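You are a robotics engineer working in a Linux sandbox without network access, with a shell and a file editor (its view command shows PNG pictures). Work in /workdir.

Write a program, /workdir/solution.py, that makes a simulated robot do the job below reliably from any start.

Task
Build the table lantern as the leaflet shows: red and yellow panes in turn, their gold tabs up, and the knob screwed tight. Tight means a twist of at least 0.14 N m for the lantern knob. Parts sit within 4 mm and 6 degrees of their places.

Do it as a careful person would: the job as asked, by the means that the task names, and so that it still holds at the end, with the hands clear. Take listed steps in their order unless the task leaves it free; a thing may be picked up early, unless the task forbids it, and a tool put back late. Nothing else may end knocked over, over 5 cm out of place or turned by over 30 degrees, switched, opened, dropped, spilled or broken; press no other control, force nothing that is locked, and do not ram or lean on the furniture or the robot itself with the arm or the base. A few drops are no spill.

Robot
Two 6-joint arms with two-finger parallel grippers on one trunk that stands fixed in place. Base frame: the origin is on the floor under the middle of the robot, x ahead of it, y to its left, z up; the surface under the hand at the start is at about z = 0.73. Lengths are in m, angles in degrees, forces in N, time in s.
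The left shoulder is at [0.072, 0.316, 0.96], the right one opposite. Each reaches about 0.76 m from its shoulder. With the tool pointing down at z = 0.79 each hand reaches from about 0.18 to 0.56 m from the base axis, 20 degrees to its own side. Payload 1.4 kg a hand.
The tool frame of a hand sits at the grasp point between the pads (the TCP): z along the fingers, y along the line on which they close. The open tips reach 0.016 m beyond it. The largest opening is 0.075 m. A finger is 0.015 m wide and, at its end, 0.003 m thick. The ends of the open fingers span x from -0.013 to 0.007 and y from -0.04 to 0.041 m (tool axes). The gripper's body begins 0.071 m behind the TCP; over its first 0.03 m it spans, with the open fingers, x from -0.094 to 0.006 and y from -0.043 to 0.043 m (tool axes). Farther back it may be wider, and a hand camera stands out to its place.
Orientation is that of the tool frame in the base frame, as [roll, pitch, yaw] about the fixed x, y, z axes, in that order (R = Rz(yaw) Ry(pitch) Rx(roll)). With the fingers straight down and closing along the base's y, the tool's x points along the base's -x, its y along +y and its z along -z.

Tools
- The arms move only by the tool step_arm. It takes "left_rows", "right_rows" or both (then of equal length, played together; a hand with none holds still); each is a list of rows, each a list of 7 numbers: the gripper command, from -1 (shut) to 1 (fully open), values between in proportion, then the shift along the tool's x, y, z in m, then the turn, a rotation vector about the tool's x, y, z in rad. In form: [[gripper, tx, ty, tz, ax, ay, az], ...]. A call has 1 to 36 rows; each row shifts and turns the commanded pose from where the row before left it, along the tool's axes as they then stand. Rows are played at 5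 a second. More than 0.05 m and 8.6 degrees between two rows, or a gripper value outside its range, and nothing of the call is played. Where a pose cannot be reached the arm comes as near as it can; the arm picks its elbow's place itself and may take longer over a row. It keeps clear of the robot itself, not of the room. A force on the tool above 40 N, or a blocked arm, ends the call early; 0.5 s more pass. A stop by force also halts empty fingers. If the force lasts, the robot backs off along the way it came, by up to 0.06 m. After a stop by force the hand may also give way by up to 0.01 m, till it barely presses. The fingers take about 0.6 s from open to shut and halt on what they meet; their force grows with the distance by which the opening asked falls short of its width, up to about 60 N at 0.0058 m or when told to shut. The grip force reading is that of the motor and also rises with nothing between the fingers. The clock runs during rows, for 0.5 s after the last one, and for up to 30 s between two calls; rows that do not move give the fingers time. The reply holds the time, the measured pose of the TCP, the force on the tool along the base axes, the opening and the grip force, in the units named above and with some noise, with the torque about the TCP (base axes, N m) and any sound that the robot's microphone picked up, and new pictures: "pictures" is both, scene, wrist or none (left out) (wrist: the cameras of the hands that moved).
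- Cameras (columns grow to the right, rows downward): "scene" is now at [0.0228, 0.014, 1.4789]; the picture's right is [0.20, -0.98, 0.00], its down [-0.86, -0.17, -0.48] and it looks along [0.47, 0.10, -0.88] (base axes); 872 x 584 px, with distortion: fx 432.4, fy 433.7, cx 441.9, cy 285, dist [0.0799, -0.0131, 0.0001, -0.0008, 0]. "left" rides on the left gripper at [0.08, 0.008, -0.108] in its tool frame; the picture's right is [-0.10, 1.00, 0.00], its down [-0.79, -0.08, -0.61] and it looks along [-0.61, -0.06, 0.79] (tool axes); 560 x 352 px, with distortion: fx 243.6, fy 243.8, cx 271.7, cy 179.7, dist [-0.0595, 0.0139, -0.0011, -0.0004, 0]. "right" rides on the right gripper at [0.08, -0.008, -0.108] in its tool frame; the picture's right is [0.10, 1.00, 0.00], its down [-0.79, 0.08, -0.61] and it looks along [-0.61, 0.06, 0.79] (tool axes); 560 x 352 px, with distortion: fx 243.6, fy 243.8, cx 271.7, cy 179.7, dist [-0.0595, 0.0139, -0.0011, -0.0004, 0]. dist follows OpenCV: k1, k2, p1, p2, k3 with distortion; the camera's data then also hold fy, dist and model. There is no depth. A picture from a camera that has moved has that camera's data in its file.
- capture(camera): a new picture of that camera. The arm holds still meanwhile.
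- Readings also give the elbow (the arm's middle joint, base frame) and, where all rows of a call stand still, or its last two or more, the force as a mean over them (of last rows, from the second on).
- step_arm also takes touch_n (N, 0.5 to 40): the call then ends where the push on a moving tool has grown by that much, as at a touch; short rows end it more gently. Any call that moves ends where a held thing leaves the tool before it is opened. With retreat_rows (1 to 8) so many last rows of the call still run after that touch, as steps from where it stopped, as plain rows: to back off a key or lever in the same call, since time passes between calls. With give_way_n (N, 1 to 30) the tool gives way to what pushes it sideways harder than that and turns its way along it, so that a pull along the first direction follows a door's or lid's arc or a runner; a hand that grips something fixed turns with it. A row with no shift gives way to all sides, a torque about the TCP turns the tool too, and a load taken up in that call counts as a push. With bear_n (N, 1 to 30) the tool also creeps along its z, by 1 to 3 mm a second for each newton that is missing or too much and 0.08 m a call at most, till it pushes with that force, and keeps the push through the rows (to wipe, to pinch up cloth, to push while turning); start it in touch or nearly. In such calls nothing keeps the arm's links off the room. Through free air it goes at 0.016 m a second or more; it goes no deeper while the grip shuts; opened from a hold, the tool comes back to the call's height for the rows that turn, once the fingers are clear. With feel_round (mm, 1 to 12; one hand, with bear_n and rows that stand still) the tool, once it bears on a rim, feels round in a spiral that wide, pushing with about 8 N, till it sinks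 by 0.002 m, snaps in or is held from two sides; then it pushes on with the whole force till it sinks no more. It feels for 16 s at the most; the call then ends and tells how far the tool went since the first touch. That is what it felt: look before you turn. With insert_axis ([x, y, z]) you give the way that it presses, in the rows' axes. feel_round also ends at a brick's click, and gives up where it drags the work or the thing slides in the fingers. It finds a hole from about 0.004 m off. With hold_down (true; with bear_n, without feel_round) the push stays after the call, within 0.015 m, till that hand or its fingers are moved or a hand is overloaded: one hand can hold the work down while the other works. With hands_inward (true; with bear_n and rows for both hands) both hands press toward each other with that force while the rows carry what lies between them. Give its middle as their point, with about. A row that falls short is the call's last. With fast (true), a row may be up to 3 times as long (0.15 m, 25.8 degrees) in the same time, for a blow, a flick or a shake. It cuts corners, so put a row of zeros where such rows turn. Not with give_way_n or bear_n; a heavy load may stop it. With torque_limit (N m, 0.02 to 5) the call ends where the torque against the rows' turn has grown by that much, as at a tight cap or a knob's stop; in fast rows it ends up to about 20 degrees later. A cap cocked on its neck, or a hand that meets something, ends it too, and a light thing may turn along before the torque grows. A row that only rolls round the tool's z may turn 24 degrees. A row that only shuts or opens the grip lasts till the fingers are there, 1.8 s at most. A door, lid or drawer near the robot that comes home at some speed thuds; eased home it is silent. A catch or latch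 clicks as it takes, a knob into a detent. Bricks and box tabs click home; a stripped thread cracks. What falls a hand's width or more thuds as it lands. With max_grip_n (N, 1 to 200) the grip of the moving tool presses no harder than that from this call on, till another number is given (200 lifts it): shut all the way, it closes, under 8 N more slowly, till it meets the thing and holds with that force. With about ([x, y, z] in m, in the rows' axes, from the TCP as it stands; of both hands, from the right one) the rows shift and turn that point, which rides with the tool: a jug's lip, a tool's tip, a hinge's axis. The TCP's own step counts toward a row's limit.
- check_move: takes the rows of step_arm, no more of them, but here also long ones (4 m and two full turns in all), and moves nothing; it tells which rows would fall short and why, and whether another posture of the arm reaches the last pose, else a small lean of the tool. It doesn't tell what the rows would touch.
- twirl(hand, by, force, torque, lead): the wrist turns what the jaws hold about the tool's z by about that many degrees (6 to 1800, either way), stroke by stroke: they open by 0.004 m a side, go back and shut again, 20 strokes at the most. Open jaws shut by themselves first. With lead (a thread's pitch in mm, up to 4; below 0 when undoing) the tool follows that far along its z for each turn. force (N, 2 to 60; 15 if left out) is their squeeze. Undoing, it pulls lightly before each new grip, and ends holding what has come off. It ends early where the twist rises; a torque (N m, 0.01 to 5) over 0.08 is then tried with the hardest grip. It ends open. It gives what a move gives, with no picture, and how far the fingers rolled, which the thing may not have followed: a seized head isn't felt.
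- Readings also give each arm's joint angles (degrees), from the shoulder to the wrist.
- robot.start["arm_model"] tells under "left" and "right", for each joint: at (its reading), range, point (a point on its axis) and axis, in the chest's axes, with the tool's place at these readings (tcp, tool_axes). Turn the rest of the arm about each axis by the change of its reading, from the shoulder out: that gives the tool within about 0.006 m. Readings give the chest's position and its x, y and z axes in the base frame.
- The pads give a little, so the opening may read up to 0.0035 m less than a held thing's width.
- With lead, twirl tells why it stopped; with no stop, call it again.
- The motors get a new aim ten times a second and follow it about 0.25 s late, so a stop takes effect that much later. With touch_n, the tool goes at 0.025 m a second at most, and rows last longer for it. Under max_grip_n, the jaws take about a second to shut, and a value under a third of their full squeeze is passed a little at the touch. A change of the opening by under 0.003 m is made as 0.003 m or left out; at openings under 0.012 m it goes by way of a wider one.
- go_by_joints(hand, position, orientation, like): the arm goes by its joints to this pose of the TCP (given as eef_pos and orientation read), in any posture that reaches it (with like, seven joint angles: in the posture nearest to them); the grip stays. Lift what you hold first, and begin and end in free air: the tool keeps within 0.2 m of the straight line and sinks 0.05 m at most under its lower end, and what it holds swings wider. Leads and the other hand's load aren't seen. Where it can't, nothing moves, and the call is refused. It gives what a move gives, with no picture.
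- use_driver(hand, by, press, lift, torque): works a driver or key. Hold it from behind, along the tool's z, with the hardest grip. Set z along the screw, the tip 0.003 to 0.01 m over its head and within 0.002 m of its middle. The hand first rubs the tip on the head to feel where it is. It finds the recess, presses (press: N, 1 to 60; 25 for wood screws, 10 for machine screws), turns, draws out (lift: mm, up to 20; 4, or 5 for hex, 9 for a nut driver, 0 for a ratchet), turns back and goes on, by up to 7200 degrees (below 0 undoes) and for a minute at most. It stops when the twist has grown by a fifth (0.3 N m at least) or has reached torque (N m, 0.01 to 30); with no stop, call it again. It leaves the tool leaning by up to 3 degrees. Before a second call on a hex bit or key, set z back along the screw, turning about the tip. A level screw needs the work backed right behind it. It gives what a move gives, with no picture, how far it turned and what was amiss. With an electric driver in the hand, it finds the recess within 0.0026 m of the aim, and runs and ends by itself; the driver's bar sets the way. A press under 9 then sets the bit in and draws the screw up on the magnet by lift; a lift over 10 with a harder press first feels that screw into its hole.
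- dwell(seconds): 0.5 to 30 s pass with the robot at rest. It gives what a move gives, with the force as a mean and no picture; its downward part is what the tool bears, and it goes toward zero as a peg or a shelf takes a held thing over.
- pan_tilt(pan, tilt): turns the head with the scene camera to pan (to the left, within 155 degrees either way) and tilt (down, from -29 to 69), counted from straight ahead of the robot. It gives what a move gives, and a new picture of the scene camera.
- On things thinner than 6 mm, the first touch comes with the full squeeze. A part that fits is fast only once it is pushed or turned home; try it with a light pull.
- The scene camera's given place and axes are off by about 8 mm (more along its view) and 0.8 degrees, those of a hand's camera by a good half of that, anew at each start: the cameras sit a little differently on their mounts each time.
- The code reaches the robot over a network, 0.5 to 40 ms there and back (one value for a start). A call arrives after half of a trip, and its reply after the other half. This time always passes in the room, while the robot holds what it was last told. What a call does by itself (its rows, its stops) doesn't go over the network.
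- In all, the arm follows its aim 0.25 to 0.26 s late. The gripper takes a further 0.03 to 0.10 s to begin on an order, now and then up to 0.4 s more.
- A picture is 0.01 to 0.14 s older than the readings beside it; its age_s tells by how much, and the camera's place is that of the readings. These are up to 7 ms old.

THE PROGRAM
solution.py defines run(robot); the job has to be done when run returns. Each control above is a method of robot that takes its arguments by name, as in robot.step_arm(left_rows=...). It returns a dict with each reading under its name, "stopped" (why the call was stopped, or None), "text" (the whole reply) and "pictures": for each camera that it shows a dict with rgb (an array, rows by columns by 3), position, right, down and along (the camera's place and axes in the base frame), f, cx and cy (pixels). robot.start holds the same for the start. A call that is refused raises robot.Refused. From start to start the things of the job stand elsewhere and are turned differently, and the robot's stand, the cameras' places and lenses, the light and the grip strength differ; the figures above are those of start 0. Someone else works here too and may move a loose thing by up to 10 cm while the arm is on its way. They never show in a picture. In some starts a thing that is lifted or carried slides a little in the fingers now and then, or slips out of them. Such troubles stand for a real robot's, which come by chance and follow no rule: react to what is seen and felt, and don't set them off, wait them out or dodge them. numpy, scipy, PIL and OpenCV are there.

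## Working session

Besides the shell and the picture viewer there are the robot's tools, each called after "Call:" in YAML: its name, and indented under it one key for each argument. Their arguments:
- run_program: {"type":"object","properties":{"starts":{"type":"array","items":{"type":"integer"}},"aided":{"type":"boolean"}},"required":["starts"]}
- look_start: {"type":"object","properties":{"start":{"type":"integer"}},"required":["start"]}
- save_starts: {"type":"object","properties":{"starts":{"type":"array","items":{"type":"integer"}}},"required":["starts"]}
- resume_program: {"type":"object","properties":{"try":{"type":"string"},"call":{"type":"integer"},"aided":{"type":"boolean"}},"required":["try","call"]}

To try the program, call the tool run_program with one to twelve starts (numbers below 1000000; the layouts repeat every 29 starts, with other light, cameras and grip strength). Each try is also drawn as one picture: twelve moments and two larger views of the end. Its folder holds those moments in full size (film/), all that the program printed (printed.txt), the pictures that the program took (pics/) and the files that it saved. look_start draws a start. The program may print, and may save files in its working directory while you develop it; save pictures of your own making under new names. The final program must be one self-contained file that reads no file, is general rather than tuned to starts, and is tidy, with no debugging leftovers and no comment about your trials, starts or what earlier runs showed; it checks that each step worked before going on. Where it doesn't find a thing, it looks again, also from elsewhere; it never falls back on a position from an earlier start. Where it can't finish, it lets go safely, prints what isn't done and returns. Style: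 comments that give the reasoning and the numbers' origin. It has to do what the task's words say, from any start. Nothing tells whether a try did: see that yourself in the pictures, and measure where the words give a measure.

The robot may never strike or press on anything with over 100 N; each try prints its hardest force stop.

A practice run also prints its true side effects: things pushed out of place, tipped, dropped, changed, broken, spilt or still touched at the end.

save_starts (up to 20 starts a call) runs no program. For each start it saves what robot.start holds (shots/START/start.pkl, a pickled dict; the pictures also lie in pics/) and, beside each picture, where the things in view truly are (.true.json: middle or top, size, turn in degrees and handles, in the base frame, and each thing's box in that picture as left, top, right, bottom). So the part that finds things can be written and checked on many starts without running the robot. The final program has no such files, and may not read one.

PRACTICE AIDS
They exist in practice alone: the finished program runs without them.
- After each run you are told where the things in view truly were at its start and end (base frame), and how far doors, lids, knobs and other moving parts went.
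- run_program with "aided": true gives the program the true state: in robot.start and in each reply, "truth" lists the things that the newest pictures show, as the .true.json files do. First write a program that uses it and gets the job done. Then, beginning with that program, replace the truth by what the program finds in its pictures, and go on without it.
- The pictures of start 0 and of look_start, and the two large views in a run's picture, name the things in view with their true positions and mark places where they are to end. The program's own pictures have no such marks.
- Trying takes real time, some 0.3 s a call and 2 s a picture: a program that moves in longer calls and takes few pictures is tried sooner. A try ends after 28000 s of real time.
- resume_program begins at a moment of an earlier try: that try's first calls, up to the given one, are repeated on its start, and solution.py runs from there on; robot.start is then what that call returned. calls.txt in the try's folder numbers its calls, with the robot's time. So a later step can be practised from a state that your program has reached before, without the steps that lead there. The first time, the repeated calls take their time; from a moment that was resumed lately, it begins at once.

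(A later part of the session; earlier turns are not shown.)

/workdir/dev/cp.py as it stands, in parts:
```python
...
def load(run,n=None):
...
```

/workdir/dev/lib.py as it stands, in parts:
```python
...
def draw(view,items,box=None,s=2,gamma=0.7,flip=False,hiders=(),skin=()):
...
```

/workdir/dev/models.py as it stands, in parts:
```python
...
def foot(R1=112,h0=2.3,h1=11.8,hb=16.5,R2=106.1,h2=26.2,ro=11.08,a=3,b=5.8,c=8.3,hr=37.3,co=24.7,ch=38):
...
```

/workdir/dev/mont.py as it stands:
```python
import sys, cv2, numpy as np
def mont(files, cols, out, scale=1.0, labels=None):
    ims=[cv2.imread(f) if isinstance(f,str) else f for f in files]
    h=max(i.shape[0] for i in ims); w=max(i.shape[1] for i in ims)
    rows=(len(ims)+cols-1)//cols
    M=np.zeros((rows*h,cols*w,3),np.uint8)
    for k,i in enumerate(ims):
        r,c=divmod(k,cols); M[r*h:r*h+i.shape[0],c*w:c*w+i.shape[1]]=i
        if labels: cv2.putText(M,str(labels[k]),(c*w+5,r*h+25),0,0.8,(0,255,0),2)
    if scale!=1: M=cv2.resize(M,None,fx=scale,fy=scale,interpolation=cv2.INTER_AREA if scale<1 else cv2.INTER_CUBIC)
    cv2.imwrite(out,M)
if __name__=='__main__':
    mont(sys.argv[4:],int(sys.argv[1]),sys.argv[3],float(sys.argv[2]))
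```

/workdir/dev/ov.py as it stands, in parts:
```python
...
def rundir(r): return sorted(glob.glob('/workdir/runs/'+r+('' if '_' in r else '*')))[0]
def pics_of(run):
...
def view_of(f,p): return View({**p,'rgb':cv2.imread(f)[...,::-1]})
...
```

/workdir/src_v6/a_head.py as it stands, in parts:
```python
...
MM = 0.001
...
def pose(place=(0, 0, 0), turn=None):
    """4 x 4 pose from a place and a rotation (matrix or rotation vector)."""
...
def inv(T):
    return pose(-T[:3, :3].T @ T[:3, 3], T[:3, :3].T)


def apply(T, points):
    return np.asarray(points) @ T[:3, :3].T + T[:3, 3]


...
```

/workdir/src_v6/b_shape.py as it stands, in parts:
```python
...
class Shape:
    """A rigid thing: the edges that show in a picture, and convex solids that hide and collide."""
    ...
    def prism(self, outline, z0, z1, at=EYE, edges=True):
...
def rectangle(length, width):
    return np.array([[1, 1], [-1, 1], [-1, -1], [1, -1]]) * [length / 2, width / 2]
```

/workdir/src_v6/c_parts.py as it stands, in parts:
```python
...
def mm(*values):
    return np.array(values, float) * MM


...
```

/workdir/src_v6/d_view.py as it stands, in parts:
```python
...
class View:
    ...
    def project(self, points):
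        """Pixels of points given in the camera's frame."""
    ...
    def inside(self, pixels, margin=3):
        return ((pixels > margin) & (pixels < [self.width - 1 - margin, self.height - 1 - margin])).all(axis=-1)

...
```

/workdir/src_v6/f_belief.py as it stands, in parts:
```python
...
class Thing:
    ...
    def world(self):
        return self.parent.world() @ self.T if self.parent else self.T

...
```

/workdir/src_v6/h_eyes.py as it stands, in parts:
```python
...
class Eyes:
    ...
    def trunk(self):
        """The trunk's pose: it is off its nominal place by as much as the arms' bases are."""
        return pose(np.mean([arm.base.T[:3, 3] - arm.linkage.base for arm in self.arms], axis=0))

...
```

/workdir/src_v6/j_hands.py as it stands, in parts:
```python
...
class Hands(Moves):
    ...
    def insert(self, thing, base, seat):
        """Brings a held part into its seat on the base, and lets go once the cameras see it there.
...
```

```bash
cd /workdir && cat dev/rp.py dev/fd.py dev/cp.py && sed -n 1,200p dev/hooks.py
```

```text
# replays a run's perception events with the present src: python3 dev/rp.py RUN [last call]  -> /tmp/rp/RUN/dev.txt
import sys,os,glob,pickle; sys.path.insert(0,'/workdir/dev')
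from playback import Playback
for f in sorted(glob.glob('/workdir/src/*.py'))+['/workdir/dev/hooks.py']: exec(compile(open(f).read(),f,'exec'))
if os.environ.get('PATCH'): exec(open(os.environ['PATCH']).read())
def replay(name,upto=10**9):
    d='/tmp/rp/'+name+os.environ.get('TAG',''); os.makedirs(d,exist_ok=True); os.chdir(d)
    P=Playback(name); REC[0]=R=Rec(P); LOGF[0]=None; OBS.clear(); job=Job(R); T=job.things; arm=dict(left=job.left,right=job.right)
    cam=dict(left=job.left.camera,right=job.right.camera,scene=job.head); out=[]; fresh=False
    def view(n,c):
        v=View(P.reply(n)['pictures'][c]); v.n=n; return v
    def true(t,n):
        ts=[x for k in sorted(R.truth) if n-12<k<=n for x in R.truth[k] if t.name in x['name']]
        if not ts or t.name not in MID: return None
        m=apply(t.world(),mm(0,0,MID[t.name])); x=min(ts[::-1],key=lambda x:round(np.linalg.norm(x['centre']-m),2)); return m-x['centre'],wrap(yaw_of(t.world())-x['yaw']*DEG,60*DEG if t.name!='pane' else 90*DEG)
    errs={}
    import re
    for nm,y in re.findall(r'\[5 \d+s\] +> find . scene (\w+)\n.*yaw (\S+)',open(P.run+'/dev.txt').read()):
        if nm in('foot','roof','crown','rack','stand'): getattr(job,nm).T=pose(turn=float(y)*DEG*Z)
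    for e in pickle.load(open(P.run+'/ev.pkl','rb')):
        k,n,a=e[0],e[1],e[2:]; P.n=R.n=n
        if n>upto: break
        try:
            if k=='note': job.note(arm[a[0]],P.reply(n),a[1])
            elif k=='look':
                job.look([cam[c] for c in a[0]],[T[i] for i in a[1]]); fresh=True
                errs={i:true(T[i],R.n) for i in set(a[1])|{0}}
            elif k=='picture': job.picture(cam[a[0]])
            elif k=='survey':
                m=job.survey(view(*a),cam[a[1]])
                if m: out.append('<%d missing %s>'%(n,[t.name for t in m]))
            elif k=='find': job.find(view(*a[:2]),cam[a[1]],T[a[2]])
            elif k=='locate': job.locate([(cam[c],view(v,c)) for c,v in a[0]],T[a[1]])
            elif k=='find_table': job.find_table()
            elif k=='see_fingers': job.see_fingers(arm[a[0]],View(P.start['pictures'][a[0]]))
            elif k=='count_in': job.count_in([T[i] for i in a[0]])
            elif k=='seat': T[a[0]].seat(T[a[1]],a[2])
            elif k=='lay': T[a[0]].lay(*a[1:])
            elif k=='lose': T[a[0]].lose()
            elif k=='loosen': job.belief.loosen(*a)
            elif k in('pass_to','grasped'): t=T[a[0]]; job.grasped(t,Plan(arm[a[1]],(list(t.kind.grips)+list(t.kind.side_grips))[a[2]],a[3],0))
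            elif k=='sink' and fresh:
                t,b=T[a[0]],T[a[1]]; fresh=False; J=adjoint(inv(t.world()))@(t.jacobian()-b.jacobian()); sd=np.sqrt(np.diag(J@job.belief.cover@J.T))/spread(1,1)
                et,eb=errs.get(a[0]),errs.get(a[1])
                if et and eb:
                    e3=(et[0]-eb[0])/MM; RES.append(e3); out.append('%s@%d(%.1f %.1f %.1f%s)'%(t.name[:2],n,*e3,' y%.1f'%(wrap(et[1]-eb[1],30*DEG)/DEG) if t.kind.period else ''))
                    say('SINK',out[-1],'sd',sd.round(1))
        except Trouble as x: out.append('<%d %s>'%(n,x))
    pickle.dump(OBS,open('obs.pkl','wb'))
    if not os.environ.get('Q'): print(name,*out); print('  tints',[(len(p.tints),np.percentile(p.tints,[25,50,75]).round(2).tolist() if p.tints else 0) for p in T[6:12]])
    print(name,'rms',np.sqrt(np.mean(np.square(RES),axis=0)).round(2)); RES.clear()
    return job
RES=[]
if __name__=='__main__':
    for a in sys.argv[1:]: replay(a.split(':')[0],*map(int,a.split(':')[1:]))
# debug find: python3 dev/fd.py RUN n thing  (replays up to picture n, then searches)
import sys; sys.path.insert(0,'/workdir/dev')
import rp; from rp import *
from mont import mont
run,n,name=sys.argv[1],int(sys.argv[2]),sys.argv[3]; os.environ['Q']='1'
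job=replay(run,n); P=REC[0]._r; pics=P.reply(n)['pictures']; c=list(pics)[0]; view=View(pics[c]); camera=dict(left=job.left.camera,right=job.right.camera,scene=job.head)[c]
thing=eval('job.'+name); family=job.family(thing); shape=job.joined(family)
search=Search(view,camera.world(),job.table,job.grid(7*MM,0),job.hiders(camera,family)); before=job.belief.save()
print('now',show(thing.world()))
for T in search.poses(shape,thing.rests()):
    thing.lay(T,5,10 if thing is job.knob else 4); fit=job.match(view,camera,family,thing.kind.share,guess=thing.adrift(T,60,30))
    print(show(T),'share %.2f len %d need %.2f filled %.2f'%(fit.share,fit.length,thing.kind.share+1.3/np.sqrt(fit.length+1),search.fills(apply(fit.pose(),shape.skin))),'->',show(thing.world())); job.belief.restore(before)
img=(255*view.rgb).astype('uint8')[...,::-1].copy(); m=img.copy(); m[search.fresh]=(0,255,0); m[search.covered]=(255,0,0)
mont([img,cv2.addWeighted(img,.5,m,.5,0)],2,'/workdir/view/fd.png')
# load a checkpoint offline: from cp import *; job=load('030_start3',319)
import sys; sys.path.insert(0,'/workdir/dev')
import glob,io,zlib,pickle
import lib; from lib import *
def load(run,n=None):
    cps=pickle.load(open('/workdir/runs/%s/cps.pkl'%run,'rb'))
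    if n is None: return sorted(cps)
    G=vars(lib)
    class U(pickle.Unpickler):
        def persistent_load(s,p):
            if p=='robot': return None
            k,v=p.split(':'); return G[v] if k=='class' else KINDS[v] if k=='kind' else KINDS[v].shape
    return U(io.BytesIO(zlib.decompress(cps[n]))).load()


# ======== development hooks (never part of the final program)
import pickle, time, os, sys, traceback
np.set_printoptions(precision=2,suppress=True,linewidth=170)
class Rec:
    def __init__(s,robot): s._r=robot; s.start=robot.start; s.Refused=robot.Refused; s.log=[('start',{},robot.start)]; s.n=0; s.t=0; s.truth={}
    def __getattr__(s,name):
        if name.startswith('_'): raise AttributeError(name)
        def call(**kw):
            s.n+=1
            try: r=getattr(s._r,name)(**kw)
            except s.Refused as e: say('REFUSED',name,str(e)[:300]); raise
            s.t=r.get('time_s',s.t)
            s.log.append((name,kw,{**r,'_n':s.n,'pictures':{c:{k:v for k,v in p.items() if k!='rgb'} for c,p in (r.get('pictures') or {}).items()}}))
            if r.get('pictures'): s.truth[s.n]=r.get('truth',[])
            if r.get('stopped'): say('   STOPPED',name,r['stopped'])
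            if 'sound' in r['text']: say('   SOUND',[l for l in r['text'].split('\n') if 'sound' in l])
            return r
        return call
REC=[None]; LOGF=[None]; DEPTH=[0]; CPS=[]
def say(*a):
    if LOGF[0] is None: LOGF[0]=open('dev.txt','w')
    print('[%d %.0fs]'%((REC[0].n,REC[0].t) if REC[0] else (0,0)),*a,file=LOGF[0],flush=True)
def mmv(v): return (np.asarray(v)/MM).round(1)
def show(T): return '%s yaw %.1f tilt %.1f'%(mmv(T[:3,3]),yaw_of(T)/DEG,tilt_of(T)/DEG)
def label(job,t): return t.name+(str(job.things.index(t)%6) if t.name in('pane','post') else '')
def brief(job,a):
    if isinstance(a,Part): return label(job,a)
    if isinstance(a,Arm): return a.side
    if isinstance(a,Thing): return a.name
    if isinstance(a,Plan): return 'plan(%s w%.0f)'%(a.arm.side,a.grip.width/MM)
    if isinstance(a,np.ndarray): return show(a) if a.shape==(4,4) else str(mmv(a)) if a.shape==(3,) else '.'
    if isinstance(a,list): return '['+' '.join(brief(job,x) for x in a[:7] if isinstance(x,Thing))+']'
    if isinstance(a,float): return '%.4g'%a
    return str(a)[:20] if isinstance(a,(int,bool,np.bool_,type(None))) else '.'
def traced(name,after=None):
    f=getattr(Job,name)
    def g(job,*a,**k):
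        say('  '*DEPTH[0]+'>',name,*[brief(job,x) for x in a]); DEPTH[0]+=1
        try: r=f(job,*a,**k)
        except Trouble as e:
            if not getattr(e,'said',0): say('TROUBLE in',name,e); e.said=1
            raise
        finally: DEPTH[0]-=1
        if after: say('  '*DEPTH[0]+'<',name,after(job,r,*a))
        return r
    setattr(Job,name,g)
def _rel(job,r,thing,base,seat): return '%s rel %s'%(r,(step_between(base.world()@seat,thing.world())/spread(1,1)).round(1))
for _n in 'get_ready place_foot shunt add_one screw withdraw take_stock finish take let_go put_down park peer'.split(): traced(_n)
traced('insert',_rel); traced('sink',_rel)
traced('watch',lambda job,r,arm,target,*a:'%s q %s d %.2f'%(r,(arm.q/DEG).round(),np.linalg.norm(arm.camera.world()[:3,3]-target)))
traced('find',lambda job,r,v,c,t:'%s %s'%(r,show(t.world())))
traced('turn',lambda job,r,arm,*a:'at %d proud %.1f gap %.1f twist %.2f idle %.2f tight %s'%(r,(job.knob.T[2,3]-job.BOSS)/MM,arm.gap/MM,arm.twist,np.median(job.idle_twists),job.tight))
def _settle(job,arm,T,points,*tol,f=Job.settle):
    n=REC[0].n; a=mmv((apply(T,points)-apply(arm.world(),points)).mean(axis=0)); f(job,arm,T,points,*tol); m=apply(T,points)-apply(arm.world(),points)
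    say('  '*DEPTH[0]+'settle',a,'->',mmv(m.mean(axis=0)),'max %.1f'%(np.abs(m[:,:2]).max()/MM),'in',REC[0].n-n)
Job.settle=_settle
def _shut(job,arm,sq,f=Job.shut_jaws): f(job,arm,sq); say('  '*DEPTH[0]+'shut',sq,'gap %.1f'%(arm.gap/MM))
Job.shut_jaws=_shut
def _line(job,arm,T,*a,f=Job.line,**k):
    f(job,arm,T,*a,**k); r=REC[0].log[-1][2]
    say('  '*DEPTH[0]+'line to',mmv(T[:3,3]),'miss',(gap_between(T,arm.world())/spread(1,1)).round(1),'F',np.round(r[arm.side+'_contact_force']),'w %.1f gap %.1f'%(arm.weight,arm.gap/MM))
Job.line=_line
def _pic(job,camera,f=Job.picture):
    v=f(job,camera); v.n=REC[0].n; return v
Job.picture=_pic
OBS=[]; MID=dict(post=70.5,pane=76.5,crown=6,foot=20,candle=47,roof=49.5)
def _match(job,view,camera,things,share,*a,f=Job.match,**k):
    T0,J=job.forecast(camera,things[0]); sd=np.sqrt(np.diag(J@job.belief.cover@J.T)); fit=f(job,view,camera,things,share,*a,**k)
    n=getattr(view,'n',REC[0].n)
    if fit.length:
        OBS.append(dict(n=n,cam=camera.name,names=[label(job,t) for t in things],rel=[inv(things[0].world())@t.world() for t in things],T0=T0,T=fit.pose(),share=fit.share,length=fit.length,sd=sd,camT=camera.world(),finding='guess' in k))
        if len(things)>1 and 'guess' not in k: say('       orient',camera.name,'share %.2f len %d'%(fit.share,fit.length),(fit.step/spread(1,1)).round(1))
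    return fit
Job.match=_match
def _locate(job,views,thing,f=Job.locate):
    k=len(OBS); before=thing.world(); r=f(job,views,thing); obs=OBS[k:]; err=''
    if obs:
        ts=[t for c,v in views for t in REC[0].truth.get(getattr(v,'n',REC[0].n),[]) if thing.name in t['name']]
        if ts and thing.name in MID:
            m=apply(thing.world(),mm(0,0,MID[thing.name])); t=min(ts,key=lambda t:np.linalg.norm(t['centre']-m)); err='| est-true %s'%mmv(m-t['centre'])
        say('       see',label(job,thing),r,' '.join('%s#%d %.2f/%d'%(o['cam'][0],o['n'],o['share'],o['length']) for o in obs),'d',(gap_between(before,thing.world())/spread(1,1)).round(1),err)
    return r
Job.locate=_locate
_SHARED={id(v):('kind',k) for k,v in KINDS.items()}; _SHARED.update({id(v.shape):('shape',k) for k,v in KINDS.items()})
class _P(pickle.Pickler):
    def persistent_id(s,o):
        if isinstance(o,Rec): return 'robot'
        if isinstance(o,type) and globals().get(o.__name__) is o: return 'class:'+o.__name__
        if id(o) in _SHARED: return '%s:%s'%_SHARED[id(o)]
def dump():
    pickle.dump(REC[0].log,open('log.pkl','wb')); pickle.dump(OBS,open('obs.pkl','wb')); pickle.dump(dict(CPS),open('cps.pkl','wb'))
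def checkpoint(job):
    import io,zlib
    f=io.BytesIO(); _P(f).dump(job); CPS.append((REC[0].n,zlib.compress(f.getvalue()))); say('CHECKPOINT',REC[0].n,'cpu %.0f'%time.process_time())
def restore(run,n):
    import io,zlib
    class U(pickle.Unpickler):
        def persistent_load(s,p):
            if p=='robot': return REC[0]
            k,v=p.split(':'); return globals()[v] if k=='class' else KINDS[v] if k=='kind' else KINDS[v].shape
    job=U(io.BytesIO(zlib.decompress(pickle.load(open('/workdir/runs/%s/cps.pkl'%run,'rb'))[n]))).load()
    if REC[0]: REC[0].n=n
    return job
def _attempt(job,*a,f=Job.attempt): checkpoint(job); return f(job,*a)
Job.attempt=_attempt
def harness(body):
    def run(robot):
        REC[0]=Rec(robot); LOGF[0]=None; OBS.clear(); CPS.clear(); DEPTH[0]=0; t=time.time(); c=time.process_time()
        try: body(REC[0])
        except Exception: say(traceback.format_exc()); print(traceback.format_exc()[-600:])
        finally:
            say('END real %.0f s, cpu %.0f s'%(time.time()-t,time.process_time()-c)); dump()
    return run
```

```bash
cd /workdir && export OMP_NUM_THREADS=1 OPENBLAS_NUM_THREADS=1 && cat > dev/tv.py <<'E'
# overlay of the trunk in hand pictures: tv.py RUN n...
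import sys; sys.path.insert(0,'/workdir/dev')
from ov import *
import cp
run=rundir(sys.argv[1]); P=pics_of(run); obs=pickle.load(open(run+'/obs.pkl','rb'))
ims=[]
for n in map(int,sys.argv[2:]):
    v=view_of(*P[n]); o=[o for o in obs if o['n']==n][-1]
    job=cp.load(os.path.basename(run),max(k for k in cp.load(os.path.basename(run)) if k<=n))
    T=inv(o['camT'])@job.trunk()
    sh=Shape(); sh.prism(rectangle(130*MM,860*MM),0.77,0.872,pose(mm(97,0,0)))
    ims.append(draw(v,[(sh,T)],s=1.2,flip='scene' not in P[n][0])); print(n,o['camT'][:3,3],job.trunk()[:3,3])
mont(ims,2,'/workdir/view/ov.png',labels=sys.argv[2:])
E
python3 dev/tv.py 033_start64 128 93 138 170
```

```text
128 [0.101  0.407  1.0722] [ 0.02    0.0033 -0.004 ]
93 [0.1777 0.1917 0.98  ] [ 0.0197  0.0031 -0.0037]
138 [0.207  0.1995 0.9903] [ 0.02    0.0033 -0.004 ]
170 [0.2459 0.2482 0.9898] [ 0.0202  0.0032 -0.0039]
```

View /workdir/view/ov.png

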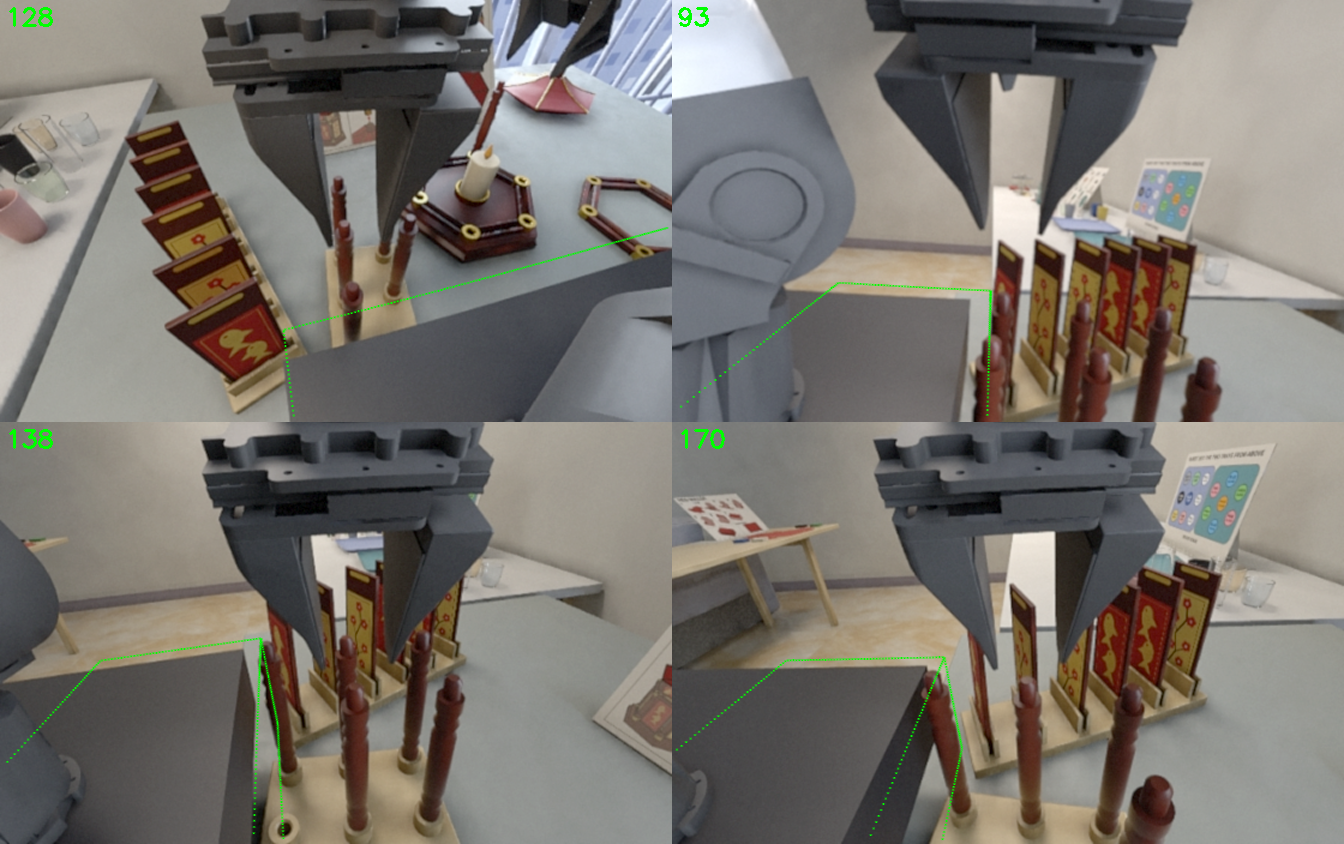

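```bash
cd /workdir && export OMP_NUM_THREADS=1 OPENBLAS_NUM_THREADS=1 && cat > dev/tv.py <<'E'
# overlay of the trunk (green: shifted, magenta: nominal) in the hand picture that is farthest over the platform
import sys; sys.path.insert(0,'/workdir/dev')
from ov import *
import cp
ims=[]
for r in sys.argv[1:]:
    run=rundir(r); P=pics_of(run); obs=pickle.load(open(run+'/obs.pkl','rb'))
    sh=Shape(); sh.prism(rectangle(130*MM,860*MM),0.77,0.872,pose(mm(97,0,0)))
    edge=np.c_[np.full(40,.162),np.linspace(-.43,.43,40),np.full(40,.872)]
    best=None
    last={o['n']:o for o in obs if o['cam']!='scene' and o['n']>60}
    v=view_of(*P[next(iter(last))])
    for n,o in last.items():
        s=apply(inv(o['camT']),edge); k=((s[:,2]>.05)&v.inside(v.project(s))).sum()-200*abs(o['camT'][0,3]-.16)
        if best is None or k>best[0]: best=(k,n,o)
    _,n,o=best; v=view_of(*P[n])
    job=cp.load(os.path.basename(run),max(k for k in cp.load(os.path.basename(run)) if k<=n))
    ims.append(draw(v,[(sh,inv(o['camT'])@job.trunk()),(sh,inv(o['camT']))],s=1.0,flip=True)); print(r,n,o['camT'][:3,3],job.trunk()[:3,3], 'foot',job.foot.world()[:3,3])
mont(ims,3,'/workdir/view/ov.png',labels=sys.argv[1:])
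E
python3 dev/tv.py 033_start64 033_start67 033_start71 033_start83 033_start62 033_start72 033_start76 033_start77 032_start46
```

```text
033_start64 86 [0.2121 0.4025 0.9625] [ 0.0189  0.0027 -0.0038] foot [0.3564 0.1493 0.73  ]
033_start67 269 [0.2195 0.1271 1.0082] [-0.0027 -0.0026  0.0011] foot [0.3798 0.0117 0.7299]
033_start71 127 [ 0.2219 -0.3438  0.959 ] [ 0.0022 -0.001   0.0006] foot [ 0.3741 -0.009   0.73  ]
033_start83 536 [0.2156 0.265  1.0934] [-0.0006 -0.0048  0.001 ] foot [0.4184 0.0582 0.7294]
033_start62 348 [0.2929 0.4281 0.993 ] [ 0.0054 -0.0013 -0.0002] foot [ 0.3873 -0.0158  0.7298]
033_start72 65 [0.1995 0.2102 0.9262] [ 0.0047 -0.0045  0.0001] foot [ 0.3441 -0.0478  0.73  ]
033_start76 151 [ 0.2257 -0.2989  0.9643] [ 0.0002 -0.0038  0.    ] foot [0.4106 0.0135 0.7297]
033_start77 130 [0.192  0.1228 0.9634] [ 0.0009 -0.0024 -0.0015] foot [ 0.3423 -0.0468  0.7295]
032_start46 453 [ 0.1548 -0.1136  1.0222] [-0.0006  0.0014 -0.0005] foot [0.3505 0.0732 0.7297]
```

View /workdir/view/ov.png

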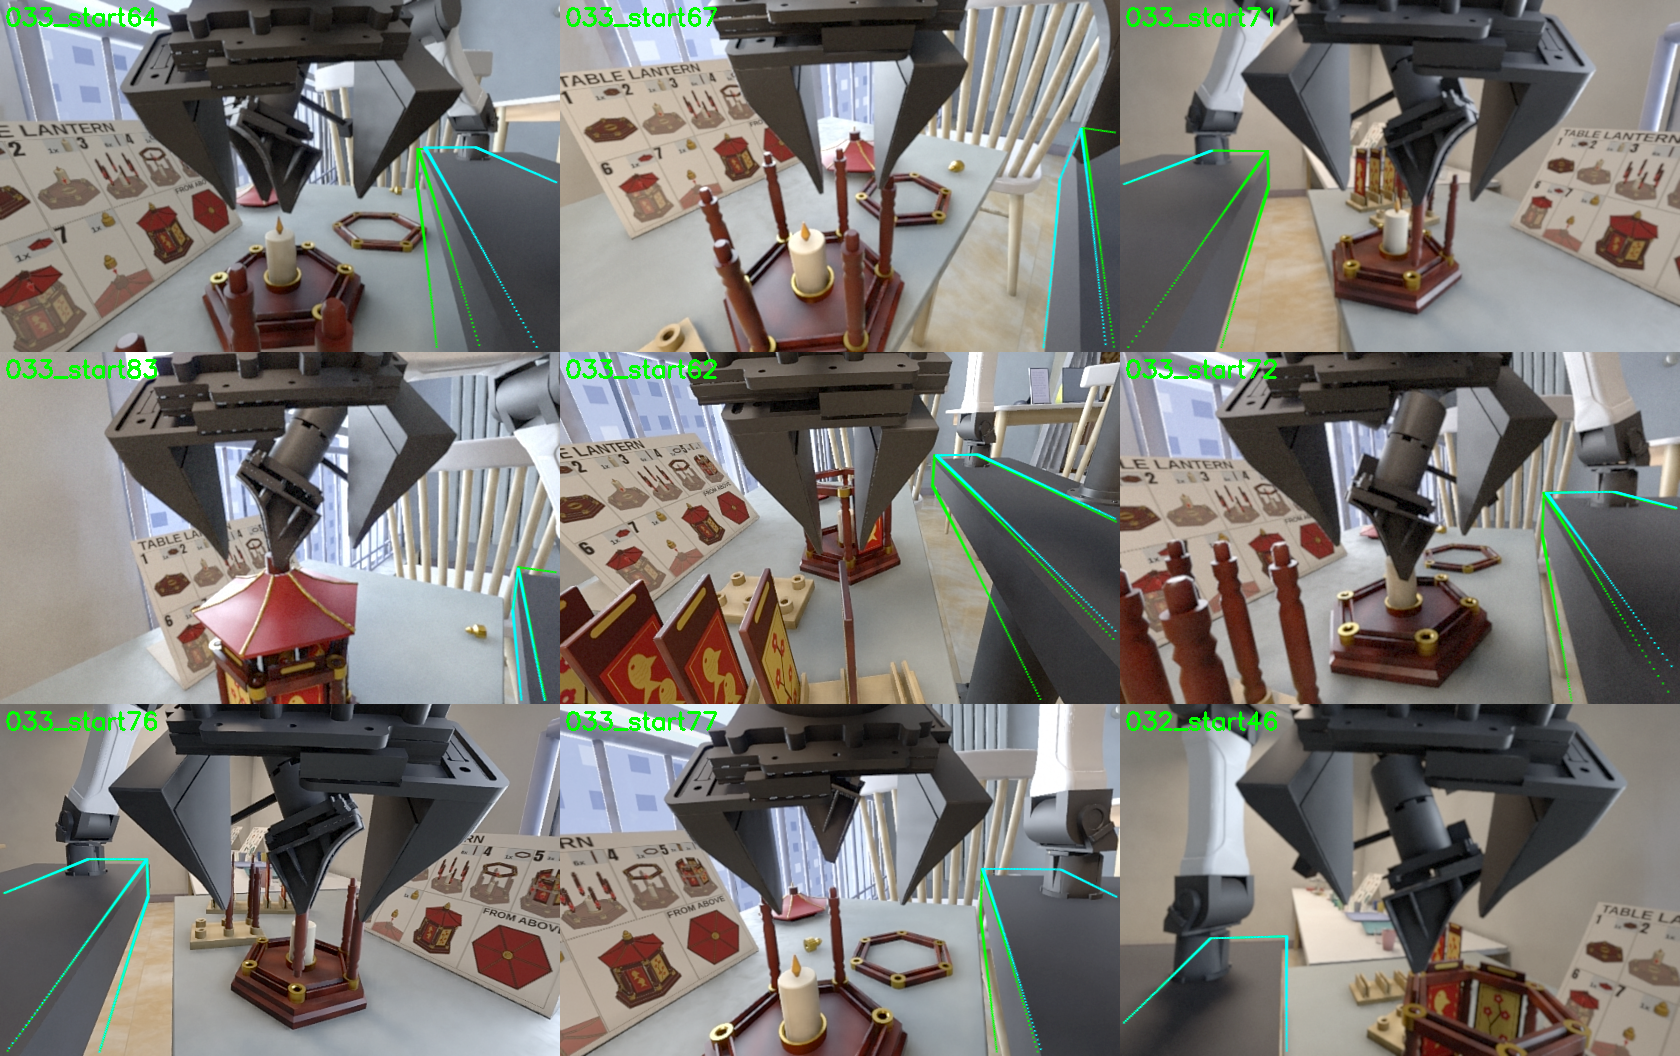

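```bash
cd /workdir && export OMP_NUM_THREADS=1 OPENBLAS_NUM_THREADS=1 && for s in 67 71 83 62 72 76 77; do python3 dev/st.py 033_start$s 2>&1 | cut -c1-700; done; grep -n "TROUBLE\|SOUND\|STOPPED\|REFUSED" runs/033_start{67,71,83,62,72,76,77}/dev.txt | cut -c1-220
```

```text
033_start67 [put_down foot@29] caL@54+ poL@85+1 poL@118+2 poL@151+1 poL@184+1 poL@216+ poL@249+ crR@283+ paL5@315+1 paL60@352+1 paL60@391+1 paL60@427+1 paL60@464+1 paL60@502+ roR@540+ knR@581+4 [screw@603] t6.3/0.03 t6.1/0.12 t5.8/0.08 t5.5/0.04 t5.2/0.05 t4.9/0.12 t4.5/0.07 t4.2/0.06 t3.8/0.05 t3.5/0.07 t3.2/0.07 t2.8/0.11 t2.4/0.07 t2.0/0.07 t1.7/0.10 t1.4/0.05 t1.0/0.08 t0.5/0.49 END real 2408 s, cpu 203 s sim 1241
033_start71 [put_down foot@27] caR@57+1 poL@91+2 poL@126-+1 poL@165+3 poL@199+ poL@233+1 poL@268+ <305 take the crown slipped out of the fingers> crR@323+ paL5@356+1 paL5@392+1 paL60@430+ paL60@465+1 paL60@501+4 paL60@541+4 roR@584+1 knR@621+1 [screw@639] t6.0/0.09 t5.9/0.07 t5.7/0.08 t5.4/0.09 t5.2/0.05 t4.9/0.07 t4.6/0.10 t4.3/0.10 t3.9/0.07 t3.5/0.06 t3.1/0.07 t2.9/0.07 t2.5/0.08 t2.3/0.08 t2.0/0.08 t1.7/0.06 t1.3/0.05 t0.9/0.83 END real 2519 s, cpu 227 s sim 1325
033_start83 caR@31+1 poL@64+ poL@97+1 poL@130+3 poL@165+2 poL@198+1 poL@231+ crR@267+ paL5@301+3 paL5@342+1 paL5@378+2 paL5@417+ paL60@453+1 paL60@488+1 <519 take the roof is not where it was> roR@535+ knR@571+ [screw@590] t6.2/0.03 t6.1/0.06 t5.9/0.08 t5.6/0.10 t5.2/0.07 t5.0/0.04 t4.6/0.06 t4.2/0.10 t3.8/0.13 t3.5/0.10 t3.2/0.07 t2.9/0.07 t2.5/0.12 t2.1/-0.01 t1.9/0.06 t1.6/0.13 t1.3/0.07 t0.7/0.32 END real 2369 s, cpu 207 s sim 1252
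033_start62 [put_down foot@27] caR@51+ poL@84+3 poL@124+1 poL@156+ poL@188+1 poL@220+ poL@252+1 crR@287+ paL60@318+1 paL5@355+ paL5@390+ paL5@425+2 paL5@462+1 paL60@498+ roR@536+ knR@573+4 [screw@595] t6.1/0.07 t5.9/0.08 t5.7/0.09 t5.4/0.13 t5.1/0.09 t4.8/0.01 t4.4/0.09 t4.0/0.11 t3.6/0.10 t3.3/0.11 t2.9/0.04 t2.6/0.01 t2.3/0.05 t1.9/0.07 t1.6/0.07 t1.3/0.05 t1.0/-0.01 t0.7/0.46 END real 2456 s, cpu 204 s sim 1262
033_start72 [put_down foot@27] caR@52+2 poL@87+1 poL@121+ poL@152+5 poL@191+ poL@223+5 poL@260+1 crR@296+1 paL5@329+2 paL5@365+4 paL60@405+ paL60@440+4 paL60@480+5 paL60@521+1 <555 take the roof is not where it was> roR@572+1 knR@610+7 [screw@635] t6.0/0.07 t6.0/0.03 t5.8/0.06 t5.5/0.06 t5.1/0.04 t4.8/0.03 t4.5/0.00 t4.2/0.07 t3.9/0.00 t3.6/0.03 t3.1/0.06 t2.8/0.07 t2.5/0.11 t2.2/0.03 t2.0/0.06 t1.6/0.07 t1.4/0.07 t0.9/0.49 END real 2446 s, cpu 209 s sim 1284
033_start76 [put_down foot@26] caR@50+1 poL@83+1 poL@117+1 poL@150+1 poL@183+1 poL@216+1 poL@248+1 crR@284+ paL60@318+3 paL5@358+3 paL5@396+ paL5@431+3 paL60@470+1 <506 take the pane slipped out of the fingers> paL60@524+2 roR@565+ knR@603+6 [screw@627] t6.3/0.06 t6.1/0.09 t5.8/0.08 t5.6/0.09 t5.4/0.06 t5.1/0.05 t4.8/0.09 t4.4/0.07 t4.1/0.07 t3.8/0.03 t3.3/0.09 t3.1/0.08 t2.8/0.10 t2.7/0.05 t2.2/0.09 t2.0/0.07 t1.6/0.04 t1.1/0.37 END real 2392 s, cpu 223 s sim 1292
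033_start77 <19 take the foot is not where it was> caR@39+3 poL@74+1 poR@111+ poL@145+ poL@177+ poL@209+ poL@241+ crR@277+ paL60@310+3 paL5@350+1 paL5@387+3 paL5@428+4 paL60@468+2 paL60@505+ roR@545+ <580 take the knob slipped out of the fingers> knR@602+1 [screw@623] t6.3/0.02 t6.2/0.09 t6.0/0.01 t5.7/0.07 t5.4/0.03 t5.1/0.06 t4.8/0.07 t4.4/0.04 t4.1/0.10 t3.7/0.05 t3.3/0.12 t3.0/0.04 t2.6/0.04 t2.3/0.09 t2.0/0.06 t1.7/0.05 t1.3/0.04 t1.0/0.66 END real 2417 s, cpu 220 s sim 1337
runs/033_start71/dev.txt:725:[305 524s]    STOPPED step_arm stopped in row 11 (right hand): the held thing left the tool; the commanded pose is now the measured one
runs/033_start71/dev.txt:726:[305 524s] TROUBLE in take the crown slipped out of the fingers
runs/033_start83/dev.txt:1057:[519 843s] TROUBLE in take the roof is not where it was
runs/033_start72/dev.txt:1113:[555 876s] TROUBLE in take the roof is not where it was
runs/033_start76/dev.txt:1018:[506 828s]    STOPPED step_arm stopped in row 7 (left hand): the held thing left the tool; the commanded pose is now the measured one
runs/033_start76/dev.txt:1019:[506 828s] TROUBLE in take the pane slipped out of the fingers
runs/033_start77/dev.txt:101:[19 94s] TROUBLE in take the foot is not where it was
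runs/033_start77/dev.txt:1205:[580 983s]    STOPPED step_arm stopped in row 11 (right hand): the held thing left the tool; the commanded pose is now the measured one
runs/033_start77/dev.txt:1206:[580 983s] TROUBLE in take the knob slipped out of the fingers
```

```bash
cd /workdir && export OMP_NUM_THREADS=1 OPENBLAS_NUM_THREADS=1 && cat > dev/tw.py <<'E'
import sys,pickle,numpy as np
np.set_printoptions(precision=2,suppress=True,linewidth=200)
for r in sys.argv[1:]:
    log=pickle.load(open('/workdir/runs/%s/log.pkl'%r,'rb'))
    k=[i for i,(n,kw,_) in enumerate(log) if kw.get('max_grip_n')==45]
    if not k: print(r,'no firm grip'); continue
    side='left' if 'left_rows' in log[k[-1]][1] else 'right'
    print(r,side,'firm grips at',k)
    for i in range(k[-1],min(k[-1]+12,len(log))):
        n,kw,rep=log[i]
        if n!='step_arm': continue
        print('  ',i,len(kw.get(side+'_rows',[])),'ori',np.round(rep[side+'_orientation']),'F',np.round(rep[side+'_contact_force']),'T',np.array(rep[side+'_wrist_torque']),'gap %.1f grip %.0f'%(1e3*rep[side+'_finger_gap'],rep[side+'_grasp_force']))
        if rep[side+'_finger_gap']>0.033: break
E
python3 dev/tw.py 033_start71 033_start83 033_start76 033_start77
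```

```text
033_start71 right firm grips at [768]
   768 3 ori [178.  35. -76.] F [-1. -1. -0.] T [-0.03  0.07 -0.04] gap 26.7 grip 42
   769 3 ori [178.  36. -90.] F [8. 4. 5.] T [-0.25  0.21  0.12] gap 26.7 grip 41
   770 3 ori [ 179.   35. -104.] F [5. 2. 3.] T [-0.06  0.23  0.15] gap 26.7 grip 42
   771 3 ori [ 179.   35. -117.] F [ 1. -2.  1.] T [-0.02  0.25  0.3 ] gap 26.7 grip 42
   772 3 ori [ 180.   36. -127.] F [5. 1. 2.] T [0.01 0.06 0.83] gap 27.0 grip 43
   773 2 ori [ 180.   36. -126.] F [1. 2. 1.] T [-0.1   0.11  0.07] gap 27.0 grip 42
   774 2 ori [ 180.   36. -126.] F [2. 2. 2.] T [-0.07 -0.01  0.03] gap 37.8 grip 0
033_start83 left firm grips at [720]
   720 3 ori [ 176.   36. -154.] F [-2.  2.  0.] T [-0.02  0.   -0.02] gap 26.9 grip 42
   721 3 ori [ 177.   35. -167.] F [ 3. -5.  3.] T [0.21 0.18 0.12] gap 26.9 grip 42
   722 3 ori [177.  35. 180.] F [ 3. -4.  3.] T [0.13 0.15 0.17] gap 26.9 grip 42
   723 3 ori [177.  35. 167.] F [-2. -0.  0.] T [ 0.02 -0.01  0.33] gap 26.9 grip 42
   724 3 ori [178.  35. 153.] F [ 2. -3.  2.] T [0.01 0.02 0.32] gap 26.4 grip 39
   725 2 ori [178.  35. 153.] F [ 3. -2.  1.] T [0.09 0.08 0.06] gap 26.4 grip 39
   726 2 ori [178.  35. 153.] F [ 2. -1.  1.] T [0.   0.06 0.01] gap 38.4 grip 0
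033_start76 left firm grips at [757]
   757 3 ori [ 180.   35. -156.] F [-4.  5.  1.] T [-0.04 -0.03 -0.04] gap 26.8 grip 41
   758 3 ori [-180.   35. -170.] F [ 3. -5.  2.] T [ 0.16 -0.01  0.13] gap 26.8 grip 41
   759 3 ori [-180.   35.  177.] F [-1.  0. -0.] T [ 0.07 -0.05  0.25] gap 26.8 grip 41
   760 3 ori [-180.   36.  163.] F [ 3. -3.  2.] T [0.07 0.04 0.2 ] gap 26.4 grip 38
   761 3 ori [-180.   36.  150.] F [ 3. -4.  3.] T [-0.01  0.07  0.37] gap 26.6 grip 39
   762 2 ori [-180.   36.  150.] F [ 0. -1.  1.] T [-0.1  -0.03  0.07] gap 26.8 grip 40
   763 2 ori [-180.   36.  150.] F [-2.  1. -1.] T [-0.02 -0.05 -0.01] gap 37.6 grip 0
033_start77 right firm grips at [750]
   750 3 ori [177.  37. -78.] F [-2. -1.  0.] T [ 0.06 -0.09 -0.04] gap 26.7 grip 41
   751 3 ori [177.  36. -92.] F [4. 2. 2.] T [0.   0.08 0.17] gap 26.7 grip 42
   752 3 ori [ 177.   36. -105.] F [4. 0. 2.] T [-0.01  0.11  0.27] gap 26.7 grip 41
   753 3 ori [ 178.   35. -116.] F [4. 1. 2.] T [-0.06  0.11  0.66] gap 26.7 grip 42
   754 2 ori [ 178.   36. -116.] F [-1. -3.  0.] T [0.08 0.05 0.21] gap 26.7 grip 42
   755 2 ori [ 178.   36. -116.] F [-2. -1. -1.] T [ 0.09 -0.03  0.09] gap 37.6 grip 0
```

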